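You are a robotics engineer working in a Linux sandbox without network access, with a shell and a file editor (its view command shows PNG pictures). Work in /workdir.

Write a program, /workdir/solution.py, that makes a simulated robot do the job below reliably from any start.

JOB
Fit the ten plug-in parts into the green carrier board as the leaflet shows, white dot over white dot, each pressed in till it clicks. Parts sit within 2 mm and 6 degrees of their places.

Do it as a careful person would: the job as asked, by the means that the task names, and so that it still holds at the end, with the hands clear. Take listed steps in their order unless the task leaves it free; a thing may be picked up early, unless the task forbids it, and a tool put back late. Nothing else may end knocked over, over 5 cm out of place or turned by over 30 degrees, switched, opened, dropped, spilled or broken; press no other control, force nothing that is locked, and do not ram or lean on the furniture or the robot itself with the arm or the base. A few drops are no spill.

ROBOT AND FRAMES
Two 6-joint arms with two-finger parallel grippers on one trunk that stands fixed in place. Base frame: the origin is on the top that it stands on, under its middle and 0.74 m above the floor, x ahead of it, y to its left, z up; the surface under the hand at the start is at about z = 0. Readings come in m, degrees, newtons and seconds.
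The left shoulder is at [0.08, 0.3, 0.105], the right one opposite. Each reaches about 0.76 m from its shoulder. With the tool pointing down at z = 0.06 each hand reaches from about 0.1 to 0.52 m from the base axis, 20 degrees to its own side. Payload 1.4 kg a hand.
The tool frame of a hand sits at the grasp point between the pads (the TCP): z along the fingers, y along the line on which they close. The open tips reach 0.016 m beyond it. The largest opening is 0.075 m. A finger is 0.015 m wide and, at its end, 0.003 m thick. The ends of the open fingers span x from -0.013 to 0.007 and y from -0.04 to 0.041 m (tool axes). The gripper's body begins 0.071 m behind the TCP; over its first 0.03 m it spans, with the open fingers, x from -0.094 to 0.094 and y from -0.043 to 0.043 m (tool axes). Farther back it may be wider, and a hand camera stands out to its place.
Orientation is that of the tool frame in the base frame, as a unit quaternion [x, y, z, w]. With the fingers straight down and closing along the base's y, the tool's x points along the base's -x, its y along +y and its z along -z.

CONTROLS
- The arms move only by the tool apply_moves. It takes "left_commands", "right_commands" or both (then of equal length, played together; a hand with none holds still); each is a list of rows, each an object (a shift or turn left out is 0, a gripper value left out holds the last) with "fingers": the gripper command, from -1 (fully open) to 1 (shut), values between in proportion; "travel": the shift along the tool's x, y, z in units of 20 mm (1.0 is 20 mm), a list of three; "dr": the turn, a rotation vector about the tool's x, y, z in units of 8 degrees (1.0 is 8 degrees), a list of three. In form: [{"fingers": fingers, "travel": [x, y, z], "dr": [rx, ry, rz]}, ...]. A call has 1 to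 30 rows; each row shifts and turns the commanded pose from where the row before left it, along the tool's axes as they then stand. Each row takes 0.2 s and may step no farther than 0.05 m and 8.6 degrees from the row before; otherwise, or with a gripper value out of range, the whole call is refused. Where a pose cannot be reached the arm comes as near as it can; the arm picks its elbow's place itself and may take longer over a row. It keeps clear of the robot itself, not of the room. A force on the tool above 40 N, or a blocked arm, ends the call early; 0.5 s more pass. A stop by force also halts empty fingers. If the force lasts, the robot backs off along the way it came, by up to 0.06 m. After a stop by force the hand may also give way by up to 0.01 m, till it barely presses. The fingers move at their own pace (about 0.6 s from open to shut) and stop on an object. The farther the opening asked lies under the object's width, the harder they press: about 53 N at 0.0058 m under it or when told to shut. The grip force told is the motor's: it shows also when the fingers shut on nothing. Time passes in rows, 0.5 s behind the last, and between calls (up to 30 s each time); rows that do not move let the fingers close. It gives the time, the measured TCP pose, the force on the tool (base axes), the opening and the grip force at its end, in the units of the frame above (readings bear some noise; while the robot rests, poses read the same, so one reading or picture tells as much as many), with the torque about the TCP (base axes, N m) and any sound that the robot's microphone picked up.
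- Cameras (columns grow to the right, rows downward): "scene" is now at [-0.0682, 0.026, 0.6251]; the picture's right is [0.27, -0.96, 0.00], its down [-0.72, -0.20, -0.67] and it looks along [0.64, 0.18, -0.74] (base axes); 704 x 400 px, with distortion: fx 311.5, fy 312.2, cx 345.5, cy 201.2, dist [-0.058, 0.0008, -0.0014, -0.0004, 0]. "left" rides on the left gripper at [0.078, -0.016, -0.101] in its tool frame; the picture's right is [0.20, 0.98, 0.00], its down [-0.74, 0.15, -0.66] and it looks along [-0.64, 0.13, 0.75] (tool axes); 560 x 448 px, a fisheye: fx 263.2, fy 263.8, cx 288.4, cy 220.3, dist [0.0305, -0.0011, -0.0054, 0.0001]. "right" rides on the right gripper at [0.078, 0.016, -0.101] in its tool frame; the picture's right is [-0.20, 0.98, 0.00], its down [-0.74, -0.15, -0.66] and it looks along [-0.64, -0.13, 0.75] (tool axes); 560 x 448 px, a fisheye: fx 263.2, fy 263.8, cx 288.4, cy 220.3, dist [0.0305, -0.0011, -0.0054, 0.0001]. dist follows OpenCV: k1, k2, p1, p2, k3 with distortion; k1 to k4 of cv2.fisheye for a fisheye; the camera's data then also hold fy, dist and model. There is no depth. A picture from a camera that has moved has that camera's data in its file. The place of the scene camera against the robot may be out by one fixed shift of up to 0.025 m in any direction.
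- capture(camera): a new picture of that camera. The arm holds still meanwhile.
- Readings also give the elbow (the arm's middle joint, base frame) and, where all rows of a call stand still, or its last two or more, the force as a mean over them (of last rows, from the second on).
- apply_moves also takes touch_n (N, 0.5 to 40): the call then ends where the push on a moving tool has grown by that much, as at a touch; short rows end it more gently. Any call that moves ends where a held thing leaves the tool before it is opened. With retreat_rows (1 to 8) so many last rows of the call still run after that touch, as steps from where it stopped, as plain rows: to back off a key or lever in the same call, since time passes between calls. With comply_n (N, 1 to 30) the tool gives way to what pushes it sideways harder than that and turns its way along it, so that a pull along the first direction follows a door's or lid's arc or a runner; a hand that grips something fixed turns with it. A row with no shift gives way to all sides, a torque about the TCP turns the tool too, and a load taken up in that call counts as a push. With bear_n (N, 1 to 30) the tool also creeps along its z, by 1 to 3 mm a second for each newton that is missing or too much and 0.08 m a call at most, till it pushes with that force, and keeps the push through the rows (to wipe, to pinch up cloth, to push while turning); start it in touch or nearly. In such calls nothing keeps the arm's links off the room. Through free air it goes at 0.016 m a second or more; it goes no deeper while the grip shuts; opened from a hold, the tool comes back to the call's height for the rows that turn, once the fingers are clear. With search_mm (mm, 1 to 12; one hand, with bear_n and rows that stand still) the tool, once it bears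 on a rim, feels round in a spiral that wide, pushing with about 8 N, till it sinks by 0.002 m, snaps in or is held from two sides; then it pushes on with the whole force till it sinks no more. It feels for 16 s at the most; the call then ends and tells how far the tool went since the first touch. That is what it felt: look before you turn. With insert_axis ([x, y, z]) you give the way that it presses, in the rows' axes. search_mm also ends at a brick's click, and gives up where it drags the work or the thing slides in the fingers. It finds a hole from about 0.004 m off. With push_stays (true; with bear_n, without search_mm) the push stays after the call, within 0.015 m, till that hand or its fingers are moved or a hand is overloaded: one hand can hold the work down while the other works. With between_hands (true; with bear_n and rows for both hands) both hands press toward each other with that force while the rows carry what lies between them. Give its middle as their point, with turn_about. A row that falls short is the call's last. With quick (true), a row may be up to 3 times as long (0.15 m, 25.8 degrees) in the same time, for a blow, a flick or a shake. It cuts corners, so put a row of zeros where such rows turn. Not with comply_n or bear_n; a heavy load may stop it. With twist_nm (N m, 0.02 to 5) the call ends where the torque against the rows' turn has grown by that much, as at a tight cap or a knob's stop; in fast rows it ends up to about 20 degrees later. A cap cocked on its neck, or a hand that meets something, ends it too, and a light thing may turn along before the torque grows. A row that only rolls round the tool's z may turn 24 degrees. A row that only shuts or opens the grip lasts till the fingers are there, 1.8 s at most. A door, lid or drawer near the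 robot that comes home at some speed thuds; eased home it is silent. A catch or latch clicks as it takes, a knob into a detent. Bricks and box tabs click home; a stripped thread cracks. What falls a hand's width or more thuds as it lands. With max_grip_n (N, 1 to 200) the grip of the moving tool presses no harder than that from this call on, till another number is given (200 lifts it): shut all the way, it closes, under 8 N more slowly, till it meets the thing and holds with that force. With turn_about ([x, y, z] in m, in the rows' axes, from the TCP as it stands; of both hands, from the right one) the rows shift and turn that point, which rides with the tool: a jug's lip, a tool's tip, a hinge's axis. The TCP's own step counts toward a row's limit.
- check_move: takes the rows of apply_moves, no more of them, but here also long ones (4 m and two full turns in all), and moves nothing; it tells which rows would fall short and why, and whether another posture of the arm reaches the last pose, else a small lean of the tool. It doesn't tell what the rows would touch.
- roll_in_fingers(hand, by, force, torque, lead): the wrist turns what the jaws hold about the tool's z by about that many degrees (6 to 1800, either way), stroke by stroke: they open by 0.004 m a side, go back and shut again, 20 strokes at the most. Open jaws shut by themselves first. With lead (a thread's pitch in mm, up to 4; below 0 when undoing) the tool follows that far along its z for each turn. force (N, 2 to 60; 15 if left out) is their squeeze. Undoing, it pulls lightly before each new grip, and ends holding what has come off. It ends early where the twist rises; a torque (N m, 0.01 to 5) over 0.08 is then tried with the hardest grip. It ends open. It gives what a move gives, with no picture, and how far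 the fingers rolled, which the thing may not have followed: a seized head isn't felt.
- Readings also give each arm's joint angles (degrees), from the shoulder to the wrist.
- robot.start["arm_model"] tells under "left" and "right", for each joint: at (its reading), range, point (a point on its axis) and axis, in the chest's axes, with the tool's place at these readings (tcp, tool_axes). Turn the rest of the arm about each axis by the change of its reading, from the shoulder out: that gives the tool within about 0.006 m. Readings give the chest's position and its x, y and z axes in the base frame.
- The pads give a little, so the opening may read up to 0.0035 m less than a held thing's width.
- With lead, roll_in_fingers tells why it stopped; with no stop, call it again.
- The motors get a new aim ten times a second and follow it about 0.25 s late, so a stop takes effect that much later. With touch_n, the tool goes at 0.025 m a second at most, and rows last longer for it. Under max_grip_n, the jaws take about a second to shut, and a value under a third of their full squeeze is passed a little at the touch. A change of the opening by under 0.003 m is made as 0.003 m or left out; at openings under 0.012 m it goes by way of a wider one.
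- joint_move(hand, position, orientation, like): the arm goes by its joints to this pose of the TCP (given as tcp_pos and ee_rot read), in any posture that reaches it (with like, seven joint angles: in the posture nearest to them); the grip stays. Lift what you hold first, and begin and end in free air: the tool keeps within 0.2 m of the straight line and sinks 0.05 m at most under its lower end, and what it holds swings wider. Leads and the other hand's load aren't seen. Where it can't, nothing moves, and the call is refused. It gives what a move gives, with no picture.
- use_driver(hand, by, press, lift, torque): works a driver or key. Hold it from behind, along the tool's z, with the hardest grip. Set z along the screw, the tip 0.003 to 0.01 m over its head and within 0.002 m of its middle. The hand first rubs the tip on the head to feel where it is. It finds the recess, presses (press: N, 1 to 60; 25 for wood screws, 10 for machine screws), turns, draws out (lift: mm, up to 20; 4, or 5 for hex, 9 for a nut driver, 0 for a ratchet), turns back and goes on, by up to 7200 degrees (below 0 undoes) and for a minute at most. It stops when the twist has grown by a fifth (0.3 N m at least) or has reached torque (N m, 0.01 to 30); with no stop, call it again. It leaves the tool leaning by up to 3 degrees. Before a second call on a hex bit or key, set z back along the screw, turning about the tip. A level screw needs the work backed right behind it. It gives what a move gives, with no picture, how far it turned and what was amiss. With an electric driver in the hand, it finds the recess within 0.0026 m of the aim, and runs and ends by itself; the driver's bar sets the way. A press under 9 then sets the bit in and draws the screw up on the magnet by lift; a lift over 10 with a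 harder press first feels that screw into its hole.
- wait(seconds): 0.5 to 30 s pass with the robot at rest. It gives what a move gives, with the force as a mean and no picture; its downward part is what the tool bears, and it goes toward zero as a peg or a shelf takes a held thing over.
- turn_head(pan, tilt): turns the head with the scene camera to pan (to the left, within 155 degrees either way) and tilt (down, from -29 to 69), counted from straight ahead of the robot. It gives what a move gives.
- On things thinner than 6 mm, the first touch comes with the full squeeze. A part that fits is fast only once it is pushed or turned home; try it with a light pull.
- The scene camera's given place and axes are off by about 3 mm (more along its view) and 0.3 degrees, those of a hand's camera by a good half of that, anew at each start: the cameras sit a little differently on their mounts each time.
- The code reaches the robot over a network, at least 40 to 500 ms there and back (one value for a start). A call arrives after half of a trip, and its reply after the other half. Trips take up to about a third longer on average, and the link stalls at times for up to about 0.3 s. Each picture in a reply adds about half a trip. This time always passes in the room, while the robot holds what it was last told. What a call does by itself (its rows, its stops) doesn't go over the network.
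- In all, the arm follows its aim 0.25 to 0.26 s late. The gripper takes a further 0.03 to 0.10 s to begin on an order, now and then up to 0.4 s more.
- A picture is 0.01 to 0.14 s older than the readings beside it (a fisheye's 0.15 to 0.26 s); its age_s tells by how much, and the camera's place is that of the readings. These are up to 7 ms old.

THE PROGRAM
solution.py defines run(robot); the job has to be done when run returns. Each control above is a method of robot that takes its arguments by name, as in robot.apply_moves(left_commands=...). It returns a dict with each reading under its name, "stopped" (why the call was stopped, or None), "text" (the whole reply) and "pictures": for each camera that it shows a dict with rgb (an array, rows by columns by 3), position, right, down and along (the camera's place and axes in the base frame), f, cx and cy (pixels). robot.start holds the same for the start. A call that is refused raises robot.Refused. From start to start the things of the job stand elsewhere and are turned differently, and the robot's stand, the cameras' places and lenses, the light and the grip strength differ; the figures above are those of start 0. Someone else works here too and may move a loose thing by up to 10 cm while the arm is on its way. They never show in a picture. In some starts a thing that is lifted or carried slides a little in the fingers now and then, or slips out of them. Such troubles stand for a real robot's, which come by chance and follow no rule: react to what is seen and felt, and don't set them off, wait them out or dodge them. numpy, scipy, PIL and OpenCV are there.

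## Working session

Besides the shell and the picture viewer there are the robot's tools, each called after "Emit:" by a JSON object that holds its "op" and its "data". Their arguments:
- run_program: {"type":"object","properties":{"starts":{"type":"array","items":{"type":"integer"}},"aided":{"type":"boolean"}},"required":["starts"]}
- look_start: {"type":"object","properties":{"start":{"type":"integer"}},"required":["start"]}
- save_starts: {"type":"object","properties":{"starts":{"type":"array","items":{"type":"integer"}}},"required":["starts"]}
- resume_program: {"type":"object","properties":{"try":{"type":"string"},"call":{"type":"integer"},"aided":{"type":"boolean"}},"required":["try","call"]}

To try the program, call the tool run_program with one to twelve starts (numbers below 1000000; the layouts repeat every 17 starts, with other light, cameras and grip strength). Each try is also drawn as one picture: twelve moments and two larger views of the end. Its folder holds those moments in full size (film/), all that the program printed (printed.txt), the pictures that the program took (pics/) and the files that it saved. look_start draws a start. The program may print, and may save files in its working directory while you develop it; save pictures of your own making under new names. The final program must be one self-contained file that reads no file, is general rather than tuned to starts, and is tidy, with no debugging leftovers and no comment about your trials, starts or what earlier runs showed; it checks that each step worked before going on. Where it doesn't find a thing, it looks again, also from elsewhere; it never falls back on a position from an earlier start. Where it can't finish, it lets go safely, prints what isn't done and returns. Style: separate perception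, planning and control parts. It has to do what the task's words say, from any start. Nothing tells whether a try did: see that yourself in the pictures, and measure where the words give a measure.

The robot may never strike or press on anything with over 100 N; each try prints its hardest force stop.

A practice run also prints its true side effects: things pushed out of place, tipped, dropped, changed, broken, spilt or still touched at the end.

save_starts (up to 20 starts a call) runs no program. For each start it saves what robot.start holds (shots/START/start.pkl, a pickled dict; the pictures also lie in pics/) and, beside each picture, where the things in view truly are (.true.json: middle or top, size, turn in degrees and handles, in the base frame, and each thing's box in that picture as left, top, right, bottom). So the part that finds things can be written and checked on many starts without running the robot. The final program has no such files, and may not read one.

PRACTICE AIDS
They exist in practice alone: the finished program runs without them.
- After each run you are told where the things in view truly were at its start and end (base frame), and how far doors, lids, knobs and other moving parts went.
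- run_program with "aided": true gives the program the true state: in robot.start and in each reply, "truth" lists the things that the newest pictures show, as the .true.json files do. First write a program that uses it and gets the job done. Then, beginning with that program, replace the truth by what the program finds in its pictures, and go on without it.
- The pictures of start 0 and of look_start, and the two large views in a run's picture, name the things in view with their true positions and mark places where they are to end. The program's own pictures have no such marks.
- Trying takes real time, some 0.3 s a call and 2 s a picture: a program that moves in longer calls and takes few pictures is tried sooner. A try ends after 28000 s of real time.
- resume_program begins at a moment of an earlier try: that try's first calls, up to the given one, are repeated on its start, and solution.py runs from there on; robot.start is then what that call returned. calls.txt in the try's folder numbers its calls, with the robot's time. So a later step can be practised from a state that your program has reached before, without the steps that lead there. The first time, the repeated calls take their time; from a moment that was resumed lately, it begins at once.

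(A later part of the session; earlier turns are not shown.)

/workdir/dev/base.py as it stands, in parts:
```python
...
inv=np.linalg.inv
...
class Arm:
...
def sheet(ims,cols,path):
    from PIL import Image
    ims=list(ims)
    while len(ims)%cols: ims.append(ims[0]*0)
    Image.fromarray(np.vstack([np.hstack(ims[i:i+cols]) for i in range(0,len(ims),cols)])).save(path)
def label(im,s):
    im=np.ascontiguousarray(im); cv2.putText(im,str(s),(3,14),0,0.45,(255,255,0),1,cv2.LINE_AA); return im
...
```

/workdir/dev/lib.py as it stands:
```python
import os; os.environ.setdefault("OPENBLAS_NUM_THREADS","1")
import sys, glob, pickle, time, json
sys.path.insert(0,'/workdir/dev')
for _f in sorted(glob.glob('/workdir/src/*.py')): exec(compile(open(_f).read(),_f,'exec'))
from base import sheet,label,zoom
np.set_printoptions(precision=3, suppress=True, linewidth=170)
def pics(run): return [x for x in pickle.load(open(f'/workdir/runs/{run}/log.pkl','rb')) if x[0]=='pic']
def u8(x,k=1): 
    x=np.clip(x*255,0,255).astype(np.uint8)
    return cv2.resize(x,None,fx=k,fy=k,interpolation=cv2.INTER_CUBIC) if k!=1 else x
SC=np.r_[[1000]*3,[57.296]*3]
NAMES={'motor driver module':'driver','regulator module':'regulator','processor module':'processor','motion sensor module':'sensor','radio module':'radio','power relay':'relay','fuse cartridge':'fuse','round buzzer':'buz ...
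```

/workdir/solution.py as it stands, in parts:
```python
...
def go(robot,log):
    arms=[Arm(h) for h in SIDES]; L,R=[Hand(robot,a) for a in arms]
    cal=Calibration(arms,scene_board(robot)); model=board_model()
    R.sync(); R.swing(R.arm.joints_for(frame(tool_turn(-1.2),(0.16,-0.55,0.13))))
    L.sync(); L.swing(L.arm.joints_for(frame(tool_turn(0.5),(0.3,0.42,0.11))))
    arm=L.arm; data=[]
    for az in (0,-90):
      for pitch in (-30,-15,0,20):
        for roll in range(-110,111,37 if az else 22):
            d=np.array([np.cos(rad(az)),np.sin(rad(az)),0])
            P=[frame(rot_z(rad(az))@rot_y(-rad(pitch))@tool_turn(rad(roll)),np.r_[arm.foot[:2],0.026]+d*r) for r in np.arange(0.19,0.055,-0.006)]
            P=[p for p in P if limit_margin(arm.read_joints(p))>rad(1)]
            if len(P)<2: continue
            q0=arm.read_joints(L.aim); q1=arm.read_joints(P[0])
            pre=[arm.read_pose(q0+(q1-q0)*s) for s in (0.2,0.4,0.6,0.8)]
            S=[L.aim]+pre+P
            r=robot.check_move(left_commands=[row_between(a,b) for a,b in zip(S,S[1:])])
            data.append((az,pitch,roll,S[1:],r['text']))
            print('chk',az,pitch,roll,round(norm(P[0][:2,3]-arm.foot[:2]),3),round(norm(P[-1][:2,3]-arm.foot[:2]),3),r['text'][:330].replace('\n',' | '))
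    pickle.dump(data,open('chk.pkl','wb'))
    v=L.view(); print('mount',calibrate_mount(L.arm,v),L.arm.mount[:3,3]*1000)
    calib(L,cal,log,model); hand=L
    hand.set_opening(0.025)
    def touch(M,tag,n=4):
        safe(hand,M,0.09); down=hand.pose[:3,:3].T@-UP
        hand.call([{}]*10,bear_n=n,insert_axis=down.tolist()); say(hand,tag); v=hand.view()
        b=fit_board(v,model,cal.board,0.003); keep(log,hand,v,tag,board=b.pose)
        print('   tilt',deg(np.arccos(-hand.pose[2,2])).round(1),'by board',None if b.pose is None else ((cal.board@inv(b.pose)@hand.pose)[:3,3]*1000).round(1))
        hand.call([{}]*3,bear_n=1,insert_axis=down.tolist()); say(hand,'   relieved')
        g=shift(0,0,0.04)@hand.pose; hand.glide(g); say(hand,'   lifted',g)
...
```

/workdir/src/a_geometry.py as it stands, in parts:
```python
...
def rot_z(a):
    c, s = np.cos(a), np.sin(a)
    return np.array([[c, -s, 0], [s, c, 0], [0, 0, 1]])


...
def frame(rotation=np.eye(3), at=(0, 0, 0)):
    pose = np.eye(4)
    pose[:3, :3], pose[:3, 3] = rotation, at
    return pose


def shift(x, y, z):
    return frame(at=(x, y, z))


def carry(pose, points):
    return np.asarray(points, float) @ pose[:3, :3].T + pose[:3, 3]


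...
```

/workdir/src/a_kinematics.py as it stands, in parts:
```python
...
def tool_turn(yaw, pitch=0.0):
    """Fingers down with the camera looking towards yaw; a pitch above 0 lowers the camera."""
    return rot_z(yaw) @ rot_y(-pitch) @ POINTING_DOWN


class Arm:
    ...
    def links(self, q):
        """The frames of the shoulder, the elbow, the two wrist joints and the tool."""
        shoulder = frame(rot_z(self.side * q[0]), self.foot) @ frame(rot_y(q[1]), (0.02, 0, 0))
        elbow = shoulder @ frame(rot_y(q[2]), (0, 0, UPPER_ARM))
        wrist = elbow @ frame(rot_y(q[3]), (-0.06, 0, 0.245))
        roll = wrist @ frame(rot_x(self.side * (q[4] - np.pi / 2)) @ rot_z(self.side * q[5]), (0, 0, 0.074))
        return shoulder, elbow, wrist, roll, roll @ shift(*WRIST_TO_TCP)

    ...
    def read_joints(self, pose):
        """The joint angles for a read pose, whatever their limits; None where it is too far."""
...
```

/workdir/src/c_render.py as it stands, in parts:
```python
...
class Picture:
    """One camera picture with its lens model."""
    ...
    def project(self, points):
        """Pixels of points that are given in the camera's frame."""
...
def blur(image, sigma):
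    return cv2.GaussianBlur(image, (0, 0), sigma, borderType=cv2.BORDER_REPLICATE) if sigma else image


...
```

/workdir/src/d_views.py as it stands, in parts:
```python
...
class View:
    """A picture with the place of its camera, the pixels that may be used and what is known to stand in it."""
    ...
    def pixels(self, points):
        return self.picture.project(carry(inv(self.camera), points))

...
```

Emit:
{"op": "run_program", "data": {"starts": [6]}}

```text
start 6: the program crashed; ended at 121 s after 114 calls; force stops 0; side effects: none; picture: runs/009_start6/film.png
truly, at the start (base frame, m): motor driver module middle [0.129, -0.169, 0.011], turned -113.0 degrees; motor driver module middle [0.385, 0.164, 0.011], turned -126.0 degrees; motor driver module middle [0.198, -0.15, 0.011], turned -30.0 degrees; regulator module middle [0.125, 0.209, 0.01], turned 67.0 degrees; processor module middle [0.171, -0.015, 0.007], turned -165.0 degrees; motion sensor module middle [0.264, 0.21, 0.009], turned 171.0 degrees; radio module middle [0.477, -0.104, 0.01], turned 108.0 degrees; power relay middle [0.236, -0.28, 0.009], turned 17.0 degrees; fuse cartridge middle [0.143, 0.124, 0.005], turned 72.0 degrees; round buzzer middle [0.221, -0.22, 0.009], turned 50.0 degrees; leaflet middle [0.617, -0.009, 0.133], turned -90.0 degrees
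truly, at the end (base frame, m): motor driver module middle [0.129, -0.169, 0.011], turned -113.0 degrees; motor driver module middle [0.385, 0.164, 0.011], turned -126.0 degrees; motor driver module middle [0.198, -0.15, 0.011], turned -30.0 degrees; regulator module middle [0.125, 0.209, 0.01], turned 67.0 degrees; processor module middle [0.171, -0.015, 0.007], turned -165.0 degrees; motion sensor module middle [0.264, 0.21, 0.009], turned 171.0 degrees; radio module middle [0.477, -0.104, 0.01], turned 108.0 degrees; power relay middle [0.236, -0.28, 0.009], turned 17.0 degrees; fuse cartridge middle [0.143, 0.124, 0.005], turned 72.0 degrees; round buzzer middle [0.221, -0.22, 0.009], turned 50.0 degrees; leaflet middle [0.617, -0.009, 0.133], turned -90.0 degrees
.058 left hand would fall short: row 6, 7, 8, 9, 10, 11, 12, 13, 14, 15, 16, 17, 18, 19, 20, 21, 22, 23, 24, 25, 26, 27 (row 6: the arm would meet the robot's body; short by 0.006 m and 0.0 degrees; no clear posture reaches the last pose from here)
mount True [ 76.018 -15.806 -98.686]
cal 0.88 [  8.  -20.9  -1.    1.   -3.3  -1.8] [-1.4  0.3  0.1  0.6  0.9  0.4]
cal 0.95 [-1.8  3.8 -1.4  1.7 -1.8  0.3] [-0.7 -0.1  0.8  2.7  1.   1.1]
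cal 0.95 [ 1.5  0.4 -1.1  0.3  0.2 -0. ] [-0.1  0.2  0.6  2.7  1.   1.7]
cal 0.86 [ 0.3  2.  -0.9 -0.4 -0.4  0.2] [-0.  -0.1  0.9  2.7  1.1  1.7]
cal 0.94 [ 0.5 -0.1 -0.1  0.3 -0.1 -0.1] [-0.2 -0.2  1.   2.7  1.   1.5]
cal 0.94 [-0.3 -1.   0.3 -0.  -0.4  0.1] [-0.  -0.2  0.9  2.7  1.1  1.7]
cal 0.87 [ 0.8  0.6  0.4  0.2 -0.3 -0.2] [-0.1 -0.1  0.9  2.8  1.1  1.7]
board t 101.5 tcp [259.2  19.5  39.5]  F [ 2.6 -2.4  6.8] w 0.0246 0.3 None 
   tilt 0.4 by board [260.5  19.2  40.7]
   relieved t 103.6 tcp [258.9  19.4  39.5]  F [ 0.1 -0.2  4.2] w 0.0246 0.0 None 
   lifted t 105.0 tcp [259.3  20.1  71.9] [-0.4  0.8  7.7 -0.4  0.3 -0. ] F [ 0.5  0.  -3.3] w 0.0246 0.1 None 
plate t 114.3 tcp [383.4  19.8  22.1]  F [ 3.7 -2.9  6. ] w 0.0246 0.0 None 
   tilt 0.6 by board [384.7  20.7  23. ]
   relieved t 116.6 tcp [383.5  20.   22.2]  F [ 4.3 -3.8  4.8] w 0.0246 0.1 None 
   lifted t 118.2 tcp [384.3  19.6  56.6] [-0.7 -0.4  5.6 -0.1 -0.1  0. ] F [-11.6   9.   -3.9] w 0.0246 0.0 None 
Traceback (most recent call last):
  File "solution.py", line 5, in run
    try: go(robot,log)
         ~~^^^^^^^^^^^
  File "solution.py", line 40, in go
    touch(b@frame(tool_turn(np.pi/2),(-0.03,0.11,0.014)),'table')
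    ~~~~~^^^^^^^^^^^^^^^^^^^^^^^^^^^^^^^^^^^^^^^^^^^^^^^^^^^^^^^^
  File "solution.py", line 31, in touch
    safe(hand,M,0.09); down=hand.pose[:3,:3].T@-UP
    ~~~~^^^^^^^^^^^^^
  File "/workdir/dev/exp.py", line 27, in safe
    hand.glide(up(hand.pose)); hand.sync(); hand.swing(hand.arm.joints_for(up(goal)))
                                            ~~~~~~~~~~^^^^^^^^^^^^^^^^^^^^^^^^^^^^^^^
  File "/workdir/src/f_control.py", line 95, in swing
    count = 1 + int(np.abs(goal - self.joints).max() / rad(5))
                           ~~~~~^~~~~~~~~~~~~
TypeError: unsupported operand type(s) for -: 'NoneType' and 'float'
```

```bash
cd /workdir; grep "^chk" runs/009_start6/printed.txt | sed -E 's/would fall short: row ([0-9]+)[0-9, ]*/first \1/; s/short by.*//' | cut -c1-130
```

```text
chk 0 -30 -110 0.19 0.058 left hand first 20(row 20: the arm would meet the robot's body; 
chk 0 -30 -88 0.19 0.058 left hand first 22(row 22: the arm would meet the robot's body; 
chk 0 -30 -66 0.19 0.058 left hand first 23(row 23: the arm would meet the robot's body; 
chk 0 -30 -44 0.19 0.058 left hand first 25(row 25: the arm would meet the robot's body; 
chk 0 -30 -22 0.19 0.058 left hand first 21(row 21: the arm would meet the robot's body; 
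chk 0 -30 0 0.19 0.058 left hand first 21(row 21: the arm would meet the robot's body; 
chk 0 -30 22 0.19 0.058 every row is in reach
chk 0 -30 44 0.19 0.058 left hand first 26(row 26: the arm would meet the robot's body; 
chk 0 -30 66 0.19 0.058 left hand first 23(row 23: the arm would meet the robot's body; 
chk 0 -30 88 0.19 0.058 left hand first 22(row 22: the arm would meet the robot's body; 
chk 0 -30 110 0.19 0.058 left hand first 21(row 21: the arm would meet the robot's body; 
chk 0 -15 -110 0.19 0.058 left hand first 17(row 17: the arm would meet the robot's body; 
chk 0 -15 -88 0.19 0.058 left hand first 19(row 19: the arm would meet the robot's body; 
chk 0 -15 -66 0.19 0.058 left hand first 20(row 20: the arm would meet the robot's body; 
chk 0 -15 -44 0.19 0.058 left hand first 22(row 22: the arm would meet the robot's body; 
chk 0 -15 -22 0.19 0.058 left hand first 15(row 15: the arm would meet the robot's body; 
chk 0 -15 0 0.19 0.058 left hand first 16(row 16: the arm would meet the robot's body; 
chk 0 -15 22 0.19 0.058 left hand first 24(row 24: the arm would meet the robot's body; 
chk 0 -15 44 0.19 0.058 left hand first 24(row 24: the arm would meet the robot's body; 
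chk 0 -15 66 0.19 0.058 left hand first 20(row 20: the arm would meet the robot's body; 
chk 0 -15 88 0.19 0.058 left hand first 19(row 19: the arm would meet the robot's body; 
chk 0 -15 110 0.19 0.058 left hand first 17(row 17: the arm would meet the robot's body; 
chk 0 0 -110 0.19 0.058 left hand first 14(row 14: the arm would meet the robot's body; 
chk 0 0 -88 0.19 0.058 left hand first 16(row 16: the arm would meet the robot's body; 
chk 0 0 -66 0.19 0.058 left hand first 17(row 17: the arm would meet the robot's body; 
chk 0 0 -44 0.19 0.058 left hand first 17(row 17: the arm would meet the robot's body; 
chk 0 0 -22 0.19 0.058 left hand first 11(row 11: the arm would meet the robot's body; 
chk 0 0 0 0.19 0.058 left hand first 11(row 11: the arm would meet the robot's body; 
chk 0 0 22 0.19 0.058 left hand first 18(row 18: the arm would meet the robot's body; 
chk 0 0 44 0.19 0.058 left hand first 21(row 21: the arm would meet the robot's body; 
chk 0 0 66 0.19 0.058 left hand first 17(row 17: the arm would meet the robot's body; 
chk 0 0 88 0.19 0.058 left hand first 16(row 16: the arm would meet the robot's body; 
chk 0 0 110 0.19 0.058 left hand first 14(row 14: the arm would meet the robot's body; 
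chk 0 20 -110 0.19 0.058 left hand first 12(row 12: the arm would meet the robot's body; 
chk 0 20 -88 0.19 0.058 left hand first 16(row 16: the arm would meet the robot's body; 
chk 0 20 -66 0.19 0.058 left hand first 16(row 16: the arm would meet the robot's body; 
chk 0 20 -44 0.19 0.058 left hand first 9(row 9: the arm would meet the robot's body; 
chk 0 20 -22 0.19 0.058 left hand first 5(row 5: the arm would meet the robot's body; 
chk 0 20 0 0.19 0.058 left hand first 5(row 5: the arm would meet the robot's body; 
chk 0 20 22 0.19 0.058 left hand first 10(row 10: the arm would meet the robot's body; 
chk 0 20 44 0.19 0.058 left hand first 18(row 18: the arm would meet the robot's body; 
chk 0 20 66 0.19 0.058 left hand first 15(row 15: the arm would meet the robot's body; 
chk 0 20 88 0.19 0.058 left hand first 14(row 14: the arm would meet the robot's body; 
chk 0 20 110 0.19 0.058 left hand first 13(row 13: the arm would meet the robot's body; 
chk -90 -30 -110 0.19 0.058 left hand first 5(row 5: the arm would meet the robot's body; 
chk -90 -30 -73 0.19 0.058 left hand first 5(row 5: the arm would meet the robot's body; 
chk -90 -30 -36 0.19 0.058 left hand first 5(row 5: the arm would meet the robot's body; 
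chk -90 -30 1 0.19 0.058 left hand first 5(row 5: the arm would meet the robot's body; 
chk -90 -30 38 0.19 0.058 left hand first 5(row 5: the arm would meet the robot's body; 
chk -90 -30 75 0.19 0.058 left hand first 5(row 5: the arm would meet the robot's body; 
chk -90 -15 -110 0.19 0.058 left hand first 5(row 5: the arm would meet the robot's body; 
chk -90 -15 -73 0.19 0.058 left hand first 5(row 5: the arm would meet the robot's body; 
chk -90 -15 -36 0.19 0.058 left hand first 5(row 5: the arm would meet the robot's body; 
chk -90 -15 1 0.19 0.058 left hand first 5(row 5: the arm would meet the robot's body; 
chk -90 -15 38 0.19 0.058 left hand first 15(row 15: the arm would meet the robot's body; 
chk -90 -15 75 0.19 0.058 left hand first 12(row 12: the arm would meet the robot's body; 
chk -90 0 -110 0.19 0.058 left hand first 9(row 9: the arm would meet the robot's body; 
chk -90 0 -73 0.19 0.058 left hand first 5(row 5: the arm would meet the robot's body; 
chk -90 0 -36 0.19 0.058 left hand first 14(row 14: the arm would meet the robot's body; 
chk -90 0 1 0.19 0.058 left hand first 5(row 5: the arm would meet the robot's body; 
chk -90 0 38 0.19 0.058 left hand first 15(row 15: the arm would meet the robot's body; 
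chk -90 0 75 0.19 0.058 left hand first 10(row 10: the arm would meet the robot's body; 
chk -90 20 -110 0.19 0.082 left hand first 5(row 5: the arm would meet the robot's body; 
chk -90 20 -73 0.19 0.058 left hand first 6(row 6: the arm would meet the robot's body; 
chk -90 20 -36 0.19 0.058 left hand first 7(row 7: the arm would meet the robot's body; 
chk -90 20 1 0.19 0.058 left hand first 5(row 5: the arm would meet the robot's body; 
chk -90 20 38 0.19 0.058 left hand first 13(row 13: the arm would meet the robot's body; 
chk -90 20 75 0.19 0.058 left hand first 6(row 6: the arm would meet the robot's body; 
```

```bash
cd /workdir; ls runs/009_start6 runs/009_start6/film; cd dev; cat > t6.py <<'E'
from lib import *
L=pics('005_start6')+pics('006_start4'); c=[]
for n,x in enumerate(L):
    if x[1]=='scene': continue
    pic=Picture(x[2]); P=carry(inv(pic.given),[(-0.03,0,0.05),(-0.03,0,0.15),(0,0.1,0.03),(0,-0.1,0.03)]); px=pic.project(P)
    ok=((P[:,2]/norm(P,axis=1)>0.6)&(px[:,1]<250)&(px[:,1]>0)).sum()
    c.append((ok,n))
c.sort(reverse=True); print(c[:8])
sheet([u8(np.clip(Picture(L[n][2]).rgb[::-1,::-1]**0.7*1.1,0,1)) for _,n in c[:3]],3,'../pics/f.png')
E
python t6.py
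```

```text
runs/009_start6:
calls.txt
chk.pkl
film
film.png
log.pkl
pics
printed.txt
solution.py

runs/009_start6/film:
00_0s.png
01_11s.png
02_16s.png
03_27s.png
04_52s.png
05_58s.png
06_71s.png
07_77s.png
08_90s.png
09_104s.png
10_110s.png
11_121s.png
[(np.int64(3), 124), (np.int64(3), 105), (np.int64(3), 96), (np.int64(3), 45), (np.int64(3), 28), (np.int64(2), 131), (np.int64(2), 130), (np.int64(2), 106)]
```

View /workdir/pics/f.png

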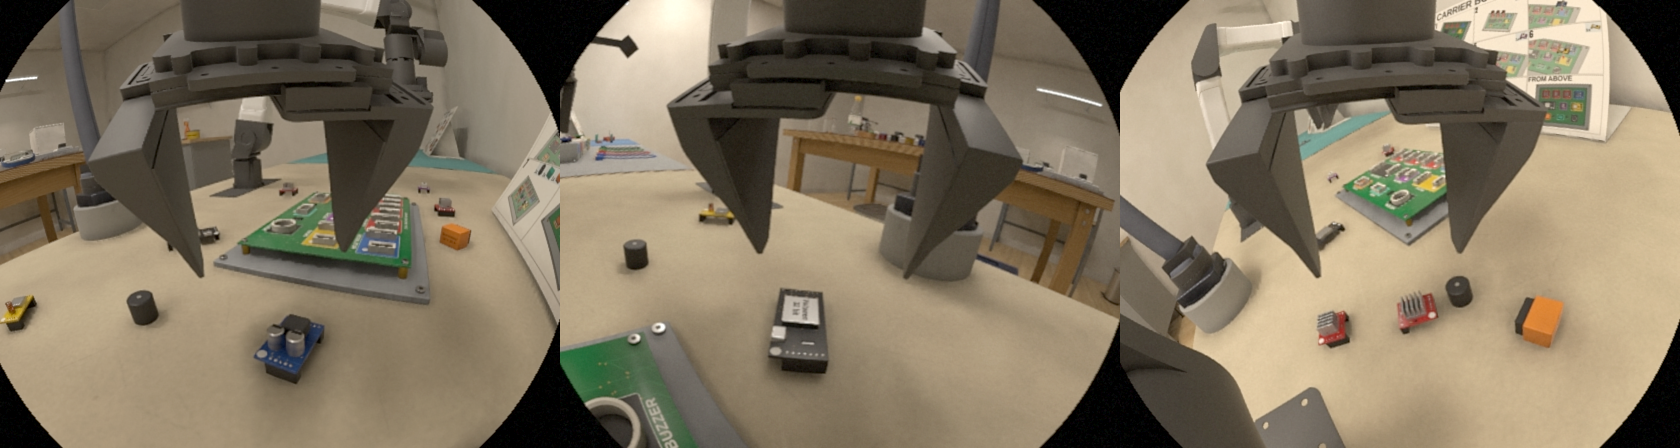

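View /workdir/runs/009_start6/film.png

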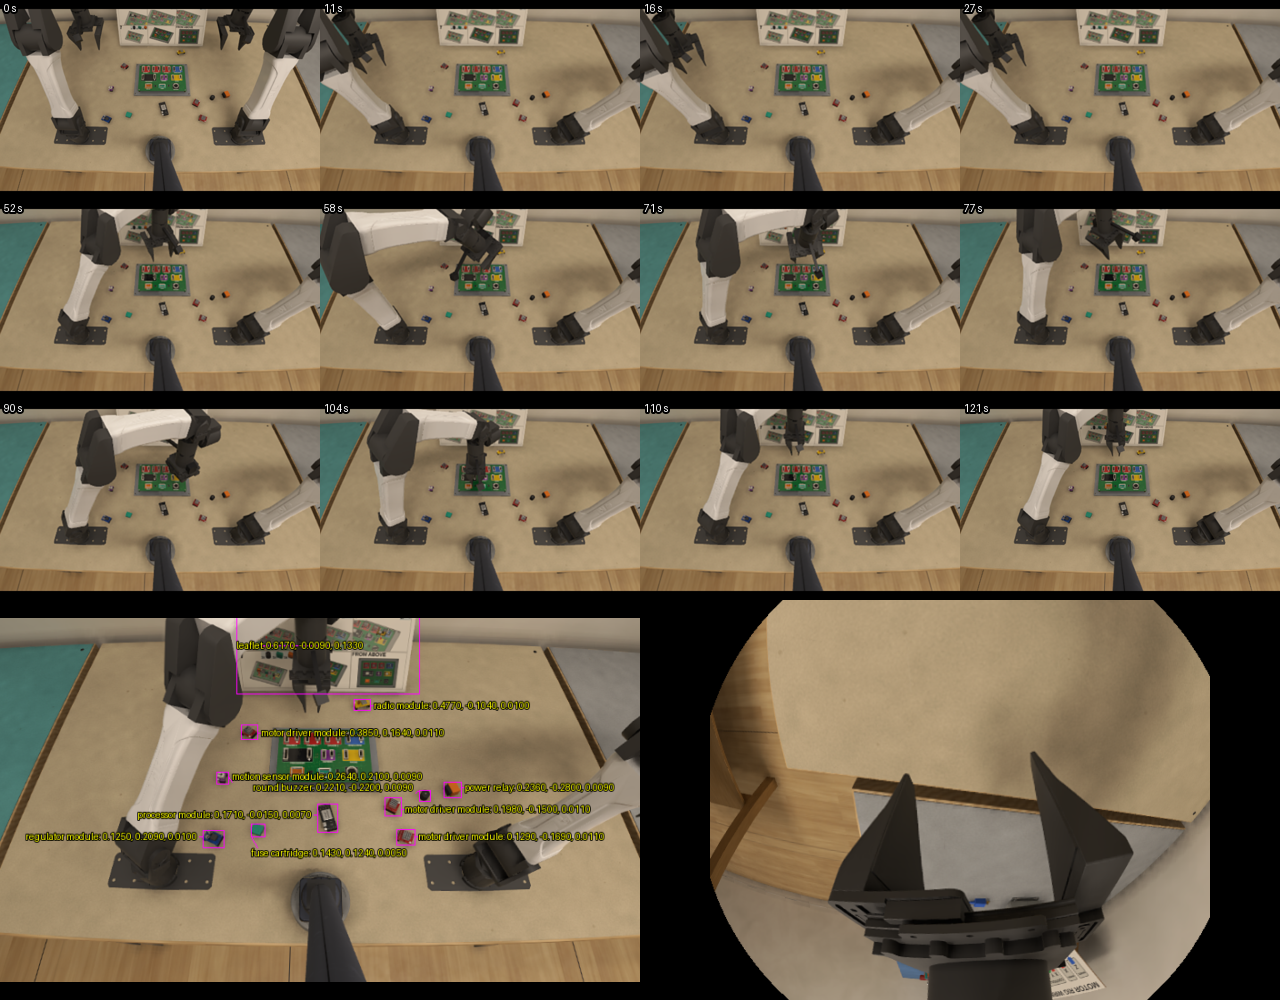

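```bash
cd /workdir; python - <<'E'
s=open('solution.py').read()
a=s.index("    for az in (0,-90):"); b=s.index("                if",0) if False else s.index("            P=[p for p in P")
s=s[:a]+'''    for az in (0.2,0.15,0.1,0.05,0,-0.06):
      for pitch in (0.026,0.09):
        for roll in range(-105,111,42):
            P=[frame(rot_z(np.arctan2(az-0.3,x-0.06))@tool_turn(rad(roll)),(x,az,pitch)) for x in np.arange(0.22,0.0,-0.009)]
'''+s[b:]
s=s.replace("            print('chk',az","            if 0: print('chk',az")
s=s.replace("    touch(b@frame(tool_turn(np.pi/2),(-0.03,0.11,0.014)),'table')","    touch(b@frame(tool_turn(np.pi/2),(-0.14,0.0,0.014)),'table')")
open('solution.py','w').write(s)
E
```

```text
(no output)
```

Emit:
{"op": "run_program", "data": {"starts": [6], "aided": true}}

```text
start 6: the program ran to its end; ended at 233 s after 189 calls; force stops 0; side effects: none; picture: runs/010_start6/film.png
truly, at the start (base frame, m): motor driver module middle [0.129, -0.169, 0.011], turned -113.0 degrees; motor driver module middle [0.385, 0.164, 0.011], turned -126.0 degrees; motor driver module middle [0.198, -0.15, 0.011], turned -30.0 degrees; regulator module middle [0.125, 0.209, 0.01], turned 67.0 degrees; processor module middle [0.171, -0.015, 0.007], turned -165.0 degrees; motion sensor module middle [0.264, 0.21, 0.009], turned 171.0 degrees; radio module middle [0.477, -0.104, 0.01], turned 108.0 degrees; power relay middle [0.236, -0.28, 0.009], turned 17.0 degrees; fuse cartridge middle [0.143, 0.124, 0.005], turned 72.0 degrees; round buzzer middle [0.221, -0.22, 0.009], turned 50.0 degrees; leaflet middle [0.617, -0.009, 0.133], turned -90.0 degrees
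truly, at the end (base frame, m): motor driver module middle [0.129, -0.169, 0.011], turned -113.0 degrees; motor driver module middle [0.385, 0.164, 0.011], turned -126.0 degrees; motor driver module middle [0.198, -0.15, 0.011], turned -30.0 degrees; regulator module middle [0.125, 0.209, 0.01], turned 67.0 degrees; processor module middle [0.171, -0.015, 0.007], turned -165.0 degrees; motion sensor module middle [0.264, 0.21, 0.009], turned 171.0 degrees; radio module middle [0.477, -0.104, 0.01], turned 108.0 degrees; power relay middle [0.236, -0.28, 0.009], turned 17.0 degrees; fuse cartridge middle [0.143, 0.124, 0.005], turned 72.0 degrees; round buzzer middle [0.221, -0.22, 0.009], turned 50.0 degrees
62. ]
   relieved t 145.8 tcp [300.6 421.1  35.7]  F [0.2 0.9 5.8] w 0.0246 0.0 None 
   lifted t 147.1 tcp [300.6 421.   70.4] [-3.9  0.1  3.6 -0.1  0.1 -0.2] F [-0.5  0.1 -4.3] w 0.0246 0.1 None 
-43 39.08352705068631 130
pitch -43 t 154.5 tcp [302.  423.5  26.2]  F [-2.7 -0.2  7.8] w 0.0246 0.1 None 
   tilt 42.9 by board [314.3 412.9  14.6]
   relieved t 156.4 tcp [301.9 423.3  26.4]  F [-2.   0.6  5.5] w 0.0246 0.3 None 
   lifted t 158.0 tcp [302.1 423.3  61. ] [-3.6 -0.1  4.   0.1  0.   0.1] F [ 0.2  1.2 -3.6] w 0.0246 0.0 None 
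-38 40.08312852867168 130
pitch -38 t 165.4 tcp [302.2 424.3  19.3]  F [-1.2  2.1  3.1] w 0.0246 0.0 None 
   tilt 38.0 by board None
   relieved t 167.2 tcp [302.4 424.1  17.7]  F [-1.1  0.9  3.8] w 0.0246 0.6 None 
   lifted t 168.5 tcp [302.9 424.6  53.5] [-2.7 -0.7  3.2 -0.2  0.1 -0.3] F [ 0.  -0.1 -2.1] w 0.0246 0.0 None 
-30 40.90534737906405 130
pitch -30 t 176.4 tcp [301.8 423.9  19.6]  F [-1.7  1.4  2.1] w 0.0246 0.1 None 
   tilt 29.9 by board None
   relieved t 178.2 tcp [301.6 423.6  17.4]  F [-4.3 -2.9  3.3] w 0.0246 0.3 None 
   lifted t 179.6 tcp [303.2 425.1  53.4] [-2.1 -2.2  3.4 -0.   0.1  0. ] F [-0.8  0.3 -3. ] w 0.0246 0.0 None 
40 10.86339510545923 -60
pitch 40 t 195.2 tcp [302.1 423.5  18.3]  F [-1.9  0.7  1.6] w 0.0246 0.1 None 
   tilt 39.8 by board None
   relieved t 197.2 tcp [302.8 424.   16.2]  F [0.7 2.9 3.6] w 0.0246 0.0 None 
   lifted t 198.6 tcp [302.5 424.   53.7] [ 1.8 -0.3  1.9 -0.2  0.   0. ] F [-2.6 -4.2 -3.2] w 0.0246 0.0 None 
50 0.6957229874420672 -60
pitch 50 t 206.6 tcp [302.3 421.8  17.9]  F [0.2 1.7 2.5] w 0.0246 0.1 None 
   tilt 49.8 by board None
   relieved t 208.5 tcp [302.7 422.6  15.8]  F [0.  1.7 3.1] w 0.0246 0.1 None 
   lifted t 209.9 tcp [302.5 422.5  52.5] [ 2.5 -0.2  2.1  0.1 -0.1 -0.3] F [ 1.5 -0.9 -2.7] w 0.0246 0.1 None 
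55 -5.251088458010669 -60
pitch 55 t 217.9 tcp [300.5 420.6  20.4]  F [ 0.  -0.1  3.9] w 0.0246 0.1 None 
   tilt 55.0 by board None
   relieved t 219.8 tcp [300.8 420.8  20.3]  F [1.  3.5 4.7] w 0.0246 0.1 None 
   lifted t 221.2 tcp [300.1 420.6  56.1] [ 3.6 -0.4  2.2 -0.2 -0.1 -0.1] F [-0.3 -3.  -3.6] w 0.0246 0.0 None 
60 -11.877748502574228 -60
pitch 60 t 229.3 tcp [294.  417.   30.8]  F [-0.3 -0.5  6.2] w 0.0246 0.1 None 
   tilt 60.0 by board None
   relieved t 231.2 tcp [294.2 416.9  30.8]  F [-1.   0.   4.5] w 0.0246 0.1 None 
   lifted t 232.6 tcp [294.4 417.7  65.1] [ 5.   1.7  2.3 -0.2 -0.1 -0. ] F [ 0.7  0.3 -2.9] w 0.0246 0.0 None
```

```bash
cd /workdir; grep -v "^cal" runs/010_start6/printed.txt | head -20 | cut -c1-150; cd dev; cat > t7.py <<'E'
from lib import *
import re
arm=Arm('left'); D=[]
for run in ('009','010'):
  for az,pitch,roll,S,text in pickle.load(open(f'../runs/{run}_start6/chk.pkl','rb')):
    m=re.search(r'fall short: row (\d+)',text); first=int(m.group(1)) if m else 99
    if run=='010': print(az,pitch,roll,first,S[min(first,len(S))-1][:2,3], 'body' in text)
    D.append((S,first,text))
pickle.dump(D,open('chk.pkl','wb'))
E
python t7.py | paste - - - | cut -c1-150
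```

```text
scene board [ 0.332 -0.019  0.024] -89.97810916967931 0.8747174143791199
mount True [ 76.026 -15.799 -98.694]
board t 101.8 tcp [258.5  20.4  33.9]  F [ 1.7 -0.4  5.8] w 0.0246 0.0 None 
   tilt 0.1 by board [260.5  20.8  34.7]
   relieved t 103.9 tcp [258.5  20.5  33.9]  F [0.8 0.8 4.9] w 0.0246 0.1 None 
   lifted t 105.3 tcp [258.8  20.2  65.8] [-0.3 -0.3  8.1 -0.2  0.1  0. ] F [ 0.7 -1.1 -4.4] w 0.0246 0.0 None 
plate t 114.3 tcp [384.1  21.3  22.3]  F [ 1.4 -1.2  4.3] w 0.0246 0.1 None 
   tilt 0.5 by board [384.6  21.1  22.9]
   relieved t 116.6 tcp [384.1  21.3  22.3]  F [ 1.6 -1.1  5.4] w 0.0246 0.1 None 
   lifted t 118.0 tcp [385.1  20.7  57. ] [-1.  -0.6  5.3 -0.  -0.1 -0.2] F [-9.2  7.2 -2.3] w 0.0246 0.1 None 
table t 127.8 tcp [304.7 130.1  15.2]  F [1.2 0.5 6. ] w 0.0246 0.5 None 
   tilt 0.1 by board [308.3 130.1  16.6]
   relieved t 130.0 tcp [304.6 130.   15.3]  F [ 0.3 -1.2  4.9] w 0.0246 0.0 None 
   lifted t 131.4 tcp [304.6 131.4  48.9] [ 0.1  1.4  6.4 -0.1  0.1 -0.2] F [-0.1 -0.1 -3.3] w 0.0246 0.1 None 
-48 37.6356225956348 130
pitch -48 t 143.9 tcp [300.8 421.   35.6]  F [0.2 0.2 6.3] w 0.0246 0.0 None 
   tilt 47.9 by board [286.7 460.8 -62. ]
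   relieved t 145.8 tcp [300.6 421.1  35.7]  F [0.2 0.9 5.8] w 0.0246 0.0 None 
   lifted t 147.1 tcp [300.6 421.   70.4] [-3.9  0.1  3.6 -0.1  0.1 -0.2] F [-0.5  0.1 -4.3] w 0.0246 0.1 None 
-43 39.08352705068631 130
0.2 0.026 -105 11 [0.166 0.2  ] True	0.2 0.026 -63 13 [0.148 0.2  ] True	0.2 0.026 -21 9 [0.184 0.2  ] True
0.2 0.026 21 16 [0.121 0.2  ] True	0.2 0.026 63 16 [0.121 0.2  ] True	0.2 0.026 105 13 [0.148 0.2  ] True
0.2 0.09 -105 16 [0.121 0.2  ] True	0.2 0.09 -63 18 [0.103 0.2  ] True	0.2 0.09 -21 18 [0.103 0.2  ] True
0.2 0.09 21 99 [0.004 0.2  ] False	0.2 0.09 63 18 [0.103 0.2  ] True	0.2 0.09 105 16 [0.121 0.2  ] True
0.15 0.026 -105 15 [0.13 0.15] True	0.15 0.026 -63 17 [0.112 0.15 ] True	0.15 0.026 -21 17 [0.112 0.15 ] True
0.15 0.026 21 29 [0.004 0.15 ] True	0.15 0.026 63 21 [0.076 0.15 ] True	0.15 0.026 105 17 [0.112 0.15 ] True
0.15 0.09 -105 99 [0.004 0.15 ] False	0.15 0.09 -63 99 [0.004 0.15 ] False	0.15 0.09 -21 99 [0.004 0.15 ] False
0.15 0.09 21 99 [0.004 0.15 ] False	0.15 0.09 63 99 [0.004 0.15 ] False	0.15 0.09 105 99 [0.004 0.15 ] False
0.1 0.026 -105 99 [0.004 0.1  ] False	0.1 0.026 -63 21 [0.076 0.1  ] True	0.1 0.026 -21 19 [0.094 0.1  ] True
0.1 0.026 21 23 [0.058 0.1  ] True	0.1 0.026 63 26 [0.031 0.1  ] True	0.1 0.026 105 28 [0.013 0.1  ] True
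0.1 0.09 -105 99 [0.004 0.1  ] False	0.1 0.09 -63 24 [0.049 0.1  ] True	0.1 0.09 -21 27 [0.022 0.1  ] True
0.1 0.09 21 26 [0.031 0.1  ] True	0.1 0.09 63 99 [0.004 0.1  ] False	0.1 0.09 105 99 [0.004 0.1  ] False
0.05 0.026 -105 16 [0.121 0.05 ] True	0.05 0.026 -63 16 [0.121 0.05 ] True	0.05 0.026 -21 18 [0.103 0.05 ] True
0.05 0.026 21 20 [0.085 0.05 ] True	0.05 0.026 63 21 [0.076 0.05 ] True	0.05 0.026 105 20 [0.085 0.05 ] True
0.05 0.09 -105 19 [0.094 0.05 ] True	0.05 0.09 -63 21 [0.076 0.05 ] True	0.05 0.09 -21 21 [0.076 0.05 ] True
0.05 0.09 21 23 [0.058 0.05 ] True	0.05 0.09 63 24 [0.049 0.05 ] True	0.05 0.09 105 22 [0.067 0.05 ] True
0 0.026 -105 16 [0.121 0.   ] True	0 0.026 -63 15 [0.13 0.  ] True	0 0.026 -21 18 [0.103 0.   ] True
0 0.026 21 19 [0.094 0.   ] True	0 0.026 63 18 [0.103 0.   ] True	0 0.026 105 24 [0.049 0.   ] True
0 0.09 -105 20 [0.085 0.   ] True	0 0.09 -63 18 [0.103 0.   ] True	0 0.09 -21 21 [0.076 0.   ] True
0 0.09 21 22 [0.067 0.   ] True	0 0.09 63 21 [0.076 0.   ] True	0 0.09 105 25 [0.04 0.  ] True
-0.06 0.026 -105 16 [ 0.121 -0.06 ] True	-0.06 0.026 -63 20 [ 0.085 -0.06 ] True	-0.06 0.026 -21 21 [ 0.076 -0.06 ] True
-0.06 0.026 21 23 [ 0.058 -0.06 ] True	-0.06 0.026 63 26 [ 0.031 -0.06 ] True	-0.06 0.026 105 22 [ 0.067 -0.06 ] True
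-0.06 0.09 -105 20 [ 0.085 -0.06 ] True	-0.06 0.09 -63 24 [ 0.049 -0.06 ] True	-0.06 0.09 -21 99 [ 0.004 -0.06 ] False
-0.06 0.09 21 26 [ 0.031 -0.06 ] True	-0.06 0.09 63 26 [ 0.031 -0.06 ] True	-0.06 0.09 105 25 [ 0.04 -0.06] True
```

```bash
cd /workdir; cat > src/e_room.py <<'E'
# =============================================================================
# PLANNING: what the hands must keep clear of
# =============================================================================

Block = namedtuple("Block", "pose half")     # an oriented box: its middle's frame and half its size


def block(pose, low, high):
    return Block(pose @ shift(*np.add(low, high) / 2), np.subtract(high, low) / 2)


def span(a, b, spacing):
    return np.linspace(a, b, 2 + int(norm(np.subtract(a, b)) / spacing))


@lru_cache(64)
def gripper_points(opening):
    """Points on the gripper and its camera, in the tool's frame (opening in mm)."""
    points = []
    for z in (16.3, 13, 9, 5, 0, -6, -12, -20, -30, -42, -55):
        back, front = np.interp(-z, (-16.3, 12, 55), (-6.6, -33, -98)), np.interp(-z, (-16.3, 12, 55), (6.5, 13, 22))
        outer = np.interp(-z, (-16.3, 12, 55), (3, 8, 26))
        for x, side, y in itertools.product(span(back, front, 5 if z > -10 else 14), (-1, 1), (0, outer)):
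            points.append((x, side * (opening / 2 + (y if x > -50 else y / 2)), z))
    points += itertools.product(span(-95, 28, 20), span(-47, 47, 20), (-70, -100))
    return np.array(points) * MM


def camera_points(arm):
    housing = np.array(list(itertools.product((-14, 0, 14), (-14, 0, 14), (-24, 0)))) * MM
    return np.vstack([carry(arm.mount, housing), span(arm.mount[:3, 3], (0, 0, -0.13), 0.02)])


def distance_to_blocks(points, blocks):
    """The least distance of any point to any block; below 0 inside one."""
    poses, halves = np.array([b.pose for b in blocks]), np.array([b.half for b in blocks])
    outside = np.abs((points - poses[:, None, :3, 3]) @ poses[:, :3, :3]) - halves[:, None]
    return (norm(np.maximum(outside, 0), axis=2) + np.minimum(outside.max(2), 0)).min()


def distance_to_rod(points, a, b, radius):
    along = np.clip((points - a) @ np.subtract(b, a) / (norm(np.subtract(b, a)) ** 2), 0, 1)
    return norm(points - a - along[:, None] * np.subtract(b, a), axis=1).min() - radius


ROBOT_RODS = [((0.06, y, -0.1), (0.06, y, 0.10), 0.055) for y in (-0.3, 0.3)] + [
    ((-0.03, 0, -0.1), (-0.03, 0, 0.07), 0.062), ((-0.03, 0, 0.07), (-0.09, 0, 0.6), 0.04)]
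ROBOT_BLOCKS = [block(shift(0.06, y, 0), (-0.04, -0.105, -0.1), (0.04, 0.105, 0.012)) for y in (-0.3, 0.3)]


def distance_to_robot(arm, joints, points):
    """How far a hand, given by its points, and its wrist stay from the robot's own body."""
    shoulder, elbow, wrist, roll, tool = arm.links(joints + arm.joint_errors)
    motors = np.array([wrist[:3, 3], roll[:3, 3], carry(roll, (0, 0, 0.045))])
    rods = ROBOT_RODS + [(shoulder[:3, 3], elbow[:3, 3], 0.04)]
    return min(distance_to_blocks(points, ROBOT_BLOCKS),
               *(min(distance_to_rod(points, *rod), distance_to_rod(motors, *rod) - 0.045) for rod in rods))
E
cd dev; cat > t8.py <<'E'
from lib import *
arm=Arm('left'); D=pickle.load(open('chk.pkl','rb')); G=np.vstack([gripper_points(75),camera_points(arm)]); print(len(G))
out=[]
for S,first,text in D:
    def cl(M):
        q=arm.read_joints(M); P=carry(M,G); sh,el,wr,ro,to=arm.links(q); mot=np.array([wr[:3,3],ro[:3,3],carry(ro,(0,0,0.045))])
        rods=ROBOT_RODS+[(sh[:3,3],el[:3,3],0.04)]
        c=[distance_to_blocks(P,ROBOT_BLOCKS)]+[distance_to_rod(P,*r) for r in rods]+[distance_to_rod(mot,*r)-0.045 for r in rods]
        return round(min(c)*1000),int(np.argmin(c))
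    if first==99: out.append(('free',min(cl(M) for M in S[4:]))); continue
    out.append(('hit' if first>5 else 'hit0',cl(S[first-1]),S[first-1][:3,3]))
for k in range(11):
    print(k,'hit',sorted(o[1][0] for o in out if o[1][1]==k and o[0]=='hit'),'hit0',sorted(o[1][0] for o in out if o[1][1]==k and o[0]=='hit0'),'free',sorted(o[1][0] for o in out if o[1][1]==k and o[0]=='free'))
for i,o in enumerate(out):
    if o[0]!='free' and o[1][0]>8: print(i,o)
E
python t8.py
```

```text
420
0 hit [-2, 4, 4, 6, 6, 8, 10, 11, 12, 13, 18, 28] hit0 [23] free []
1 hit [] hit0 [] free []
2 hit [-18, -16, -14, -14, -13, -10, -10, -10, -4, -4, -4, -4, -4, -2, -2, -1, 1, 2, 3, 6, 6, 9, 9] hit0 [] free [-9]
3 hit [-18, -15, -11, -9, -9, -8, -7, -7, -6, -5, -5, -4, -4, -4, -3, -3, -3, -3, -3, -1, 0, 0, 1, 3, 4, 5, 10] hit0 [-47, -43, -38, -27, -25, -21, -21, -18, -3, 0] free [-21, -2, 2]
4 hit [-24, -23, -23, -22, -21, -19, -17, -17, -15, -14, -12, -11, -9, -9, -7, -5, -5, -1] hit0 [0] free [-31, 2, 6, 10, 28]
5 hit [-28, -15, -14, -12, -11, -11, -11, -9, -9, -7, -6, -6, -3, -2, -2, -2, -2, -2, -1, 0, 0, 1, 1, 3, 3, 3, 4, 4, 22] hit0 [-5, -5, -4] free [9, 32, 32, 34]
6 hit [] hit0 [] free []
7 hit [] hit0 [] free []
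8 hit [] hit0 [] free []
9 hit [] hit0 [-23] free []
10 hit [-4, 2] hit0 [] free []
22 ('hit', (9, 2), array([0.196, 0.3  , 0.026]))
32 ('hit', (9, 2), array([0.196, 0.3  , 0.026]))
56 ('hit', (18, 0), array([0.06 , 0.134, 0.026]))
61 ('hit', (13, 0), array([0.06 , 0.14 , 0.026]))
62 ('hit0', (23, 0), array([0.06 , 0.11 , 0.026]))
63 ('hit', (10, 3), array([0.06 , 0.116, 0.026]))
67 ('hit', (28, 0), array([0.06 , 0.116, 0.026]))
68 ('hit', (22, 5), array([0.166, 0.2  , 0.026]))
73 ('hit', (10, 0), array([0.148, 0.2  , 0.026]))
80 ('hit', (12, 0), array([0.13 , 0.15 , 0.026]))
81 ('hit', (11, 0), array([0.112, 0.15 , 0.026]))
```

```bash
cd /workdir/dev; cat > t9.py <<'E'
from lib import *
ims=[]; ch=[]
for st in (0,2,5,8,11,14):
    s=pickle.load(open(f'../shots/{st}/start.pkl','rb')); pic=Picture(s['pictures']['scene']); v=View(pic,pic.given,pic.valid)
    xs=np.arange(0.8,0,-0.003); ys=np.arange(0.7,-0.5,-0.003)
    X=np.stack(np.broadcast_arrays(xs[:,None],ys[None,:],0.0),-1); uv=v.pixels(X).astype(np.float32)
    im=cv2.remap(pic.rgb,uv[...,0],uv[...,1],cv2.INTER_LINEAR)/v.light
    l=np.log(blur(im,0.7)+0.05); 
    ims.append(label(u8(im*0.6),st)); ch.append(u8(np.stack([0.5+(l[...,0]-l[...,1]),0.5+l.mean(-1)*0.5,0.5+(l[...,2]-l[...,1])*1.5],-1)))
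    print(st,v.light,[ (t['centre'],t['yaw'],t['size']) for t in json.load(open(f'../shots/{st}/pics/000_scene.true.json'))['things'] if t['name']=='leaflet'])
sheet(ims[:3]+ch[:3]+ims[3:]+ch[3:],3,'../pics/f.png')
E
python t9.py
```

```text
0 [0.588 0.533 0.42 ] [([0.599, 0.219, 0.133], -93.0, [0.42, 0.193, 0.265])]
2 [0.635 0.588 0.463] [([0.613, 0.294, 0.133], -89.0, [0.42, 0.193, 0.265])]
5 [0.569 0.494 0.388] [([0.611, 0.09, 0.133], -90.0, [0.42, 0.193, 0.265])]
8 [0.627 0.569 0.455] [([0.61, 0.315, 0.133], -92.0, [0.42, 0.193, 0.265])]
11 [0.647 0.545 0.396] [([0.529, 0.057, 0.133], -95.0, [0.42, 0.193, 0.265])]
14 [0.569 0.49  0.396] [([0.617, 0.062, 0.133], -89.0, [0.42, 0.193, 0.265])]
```

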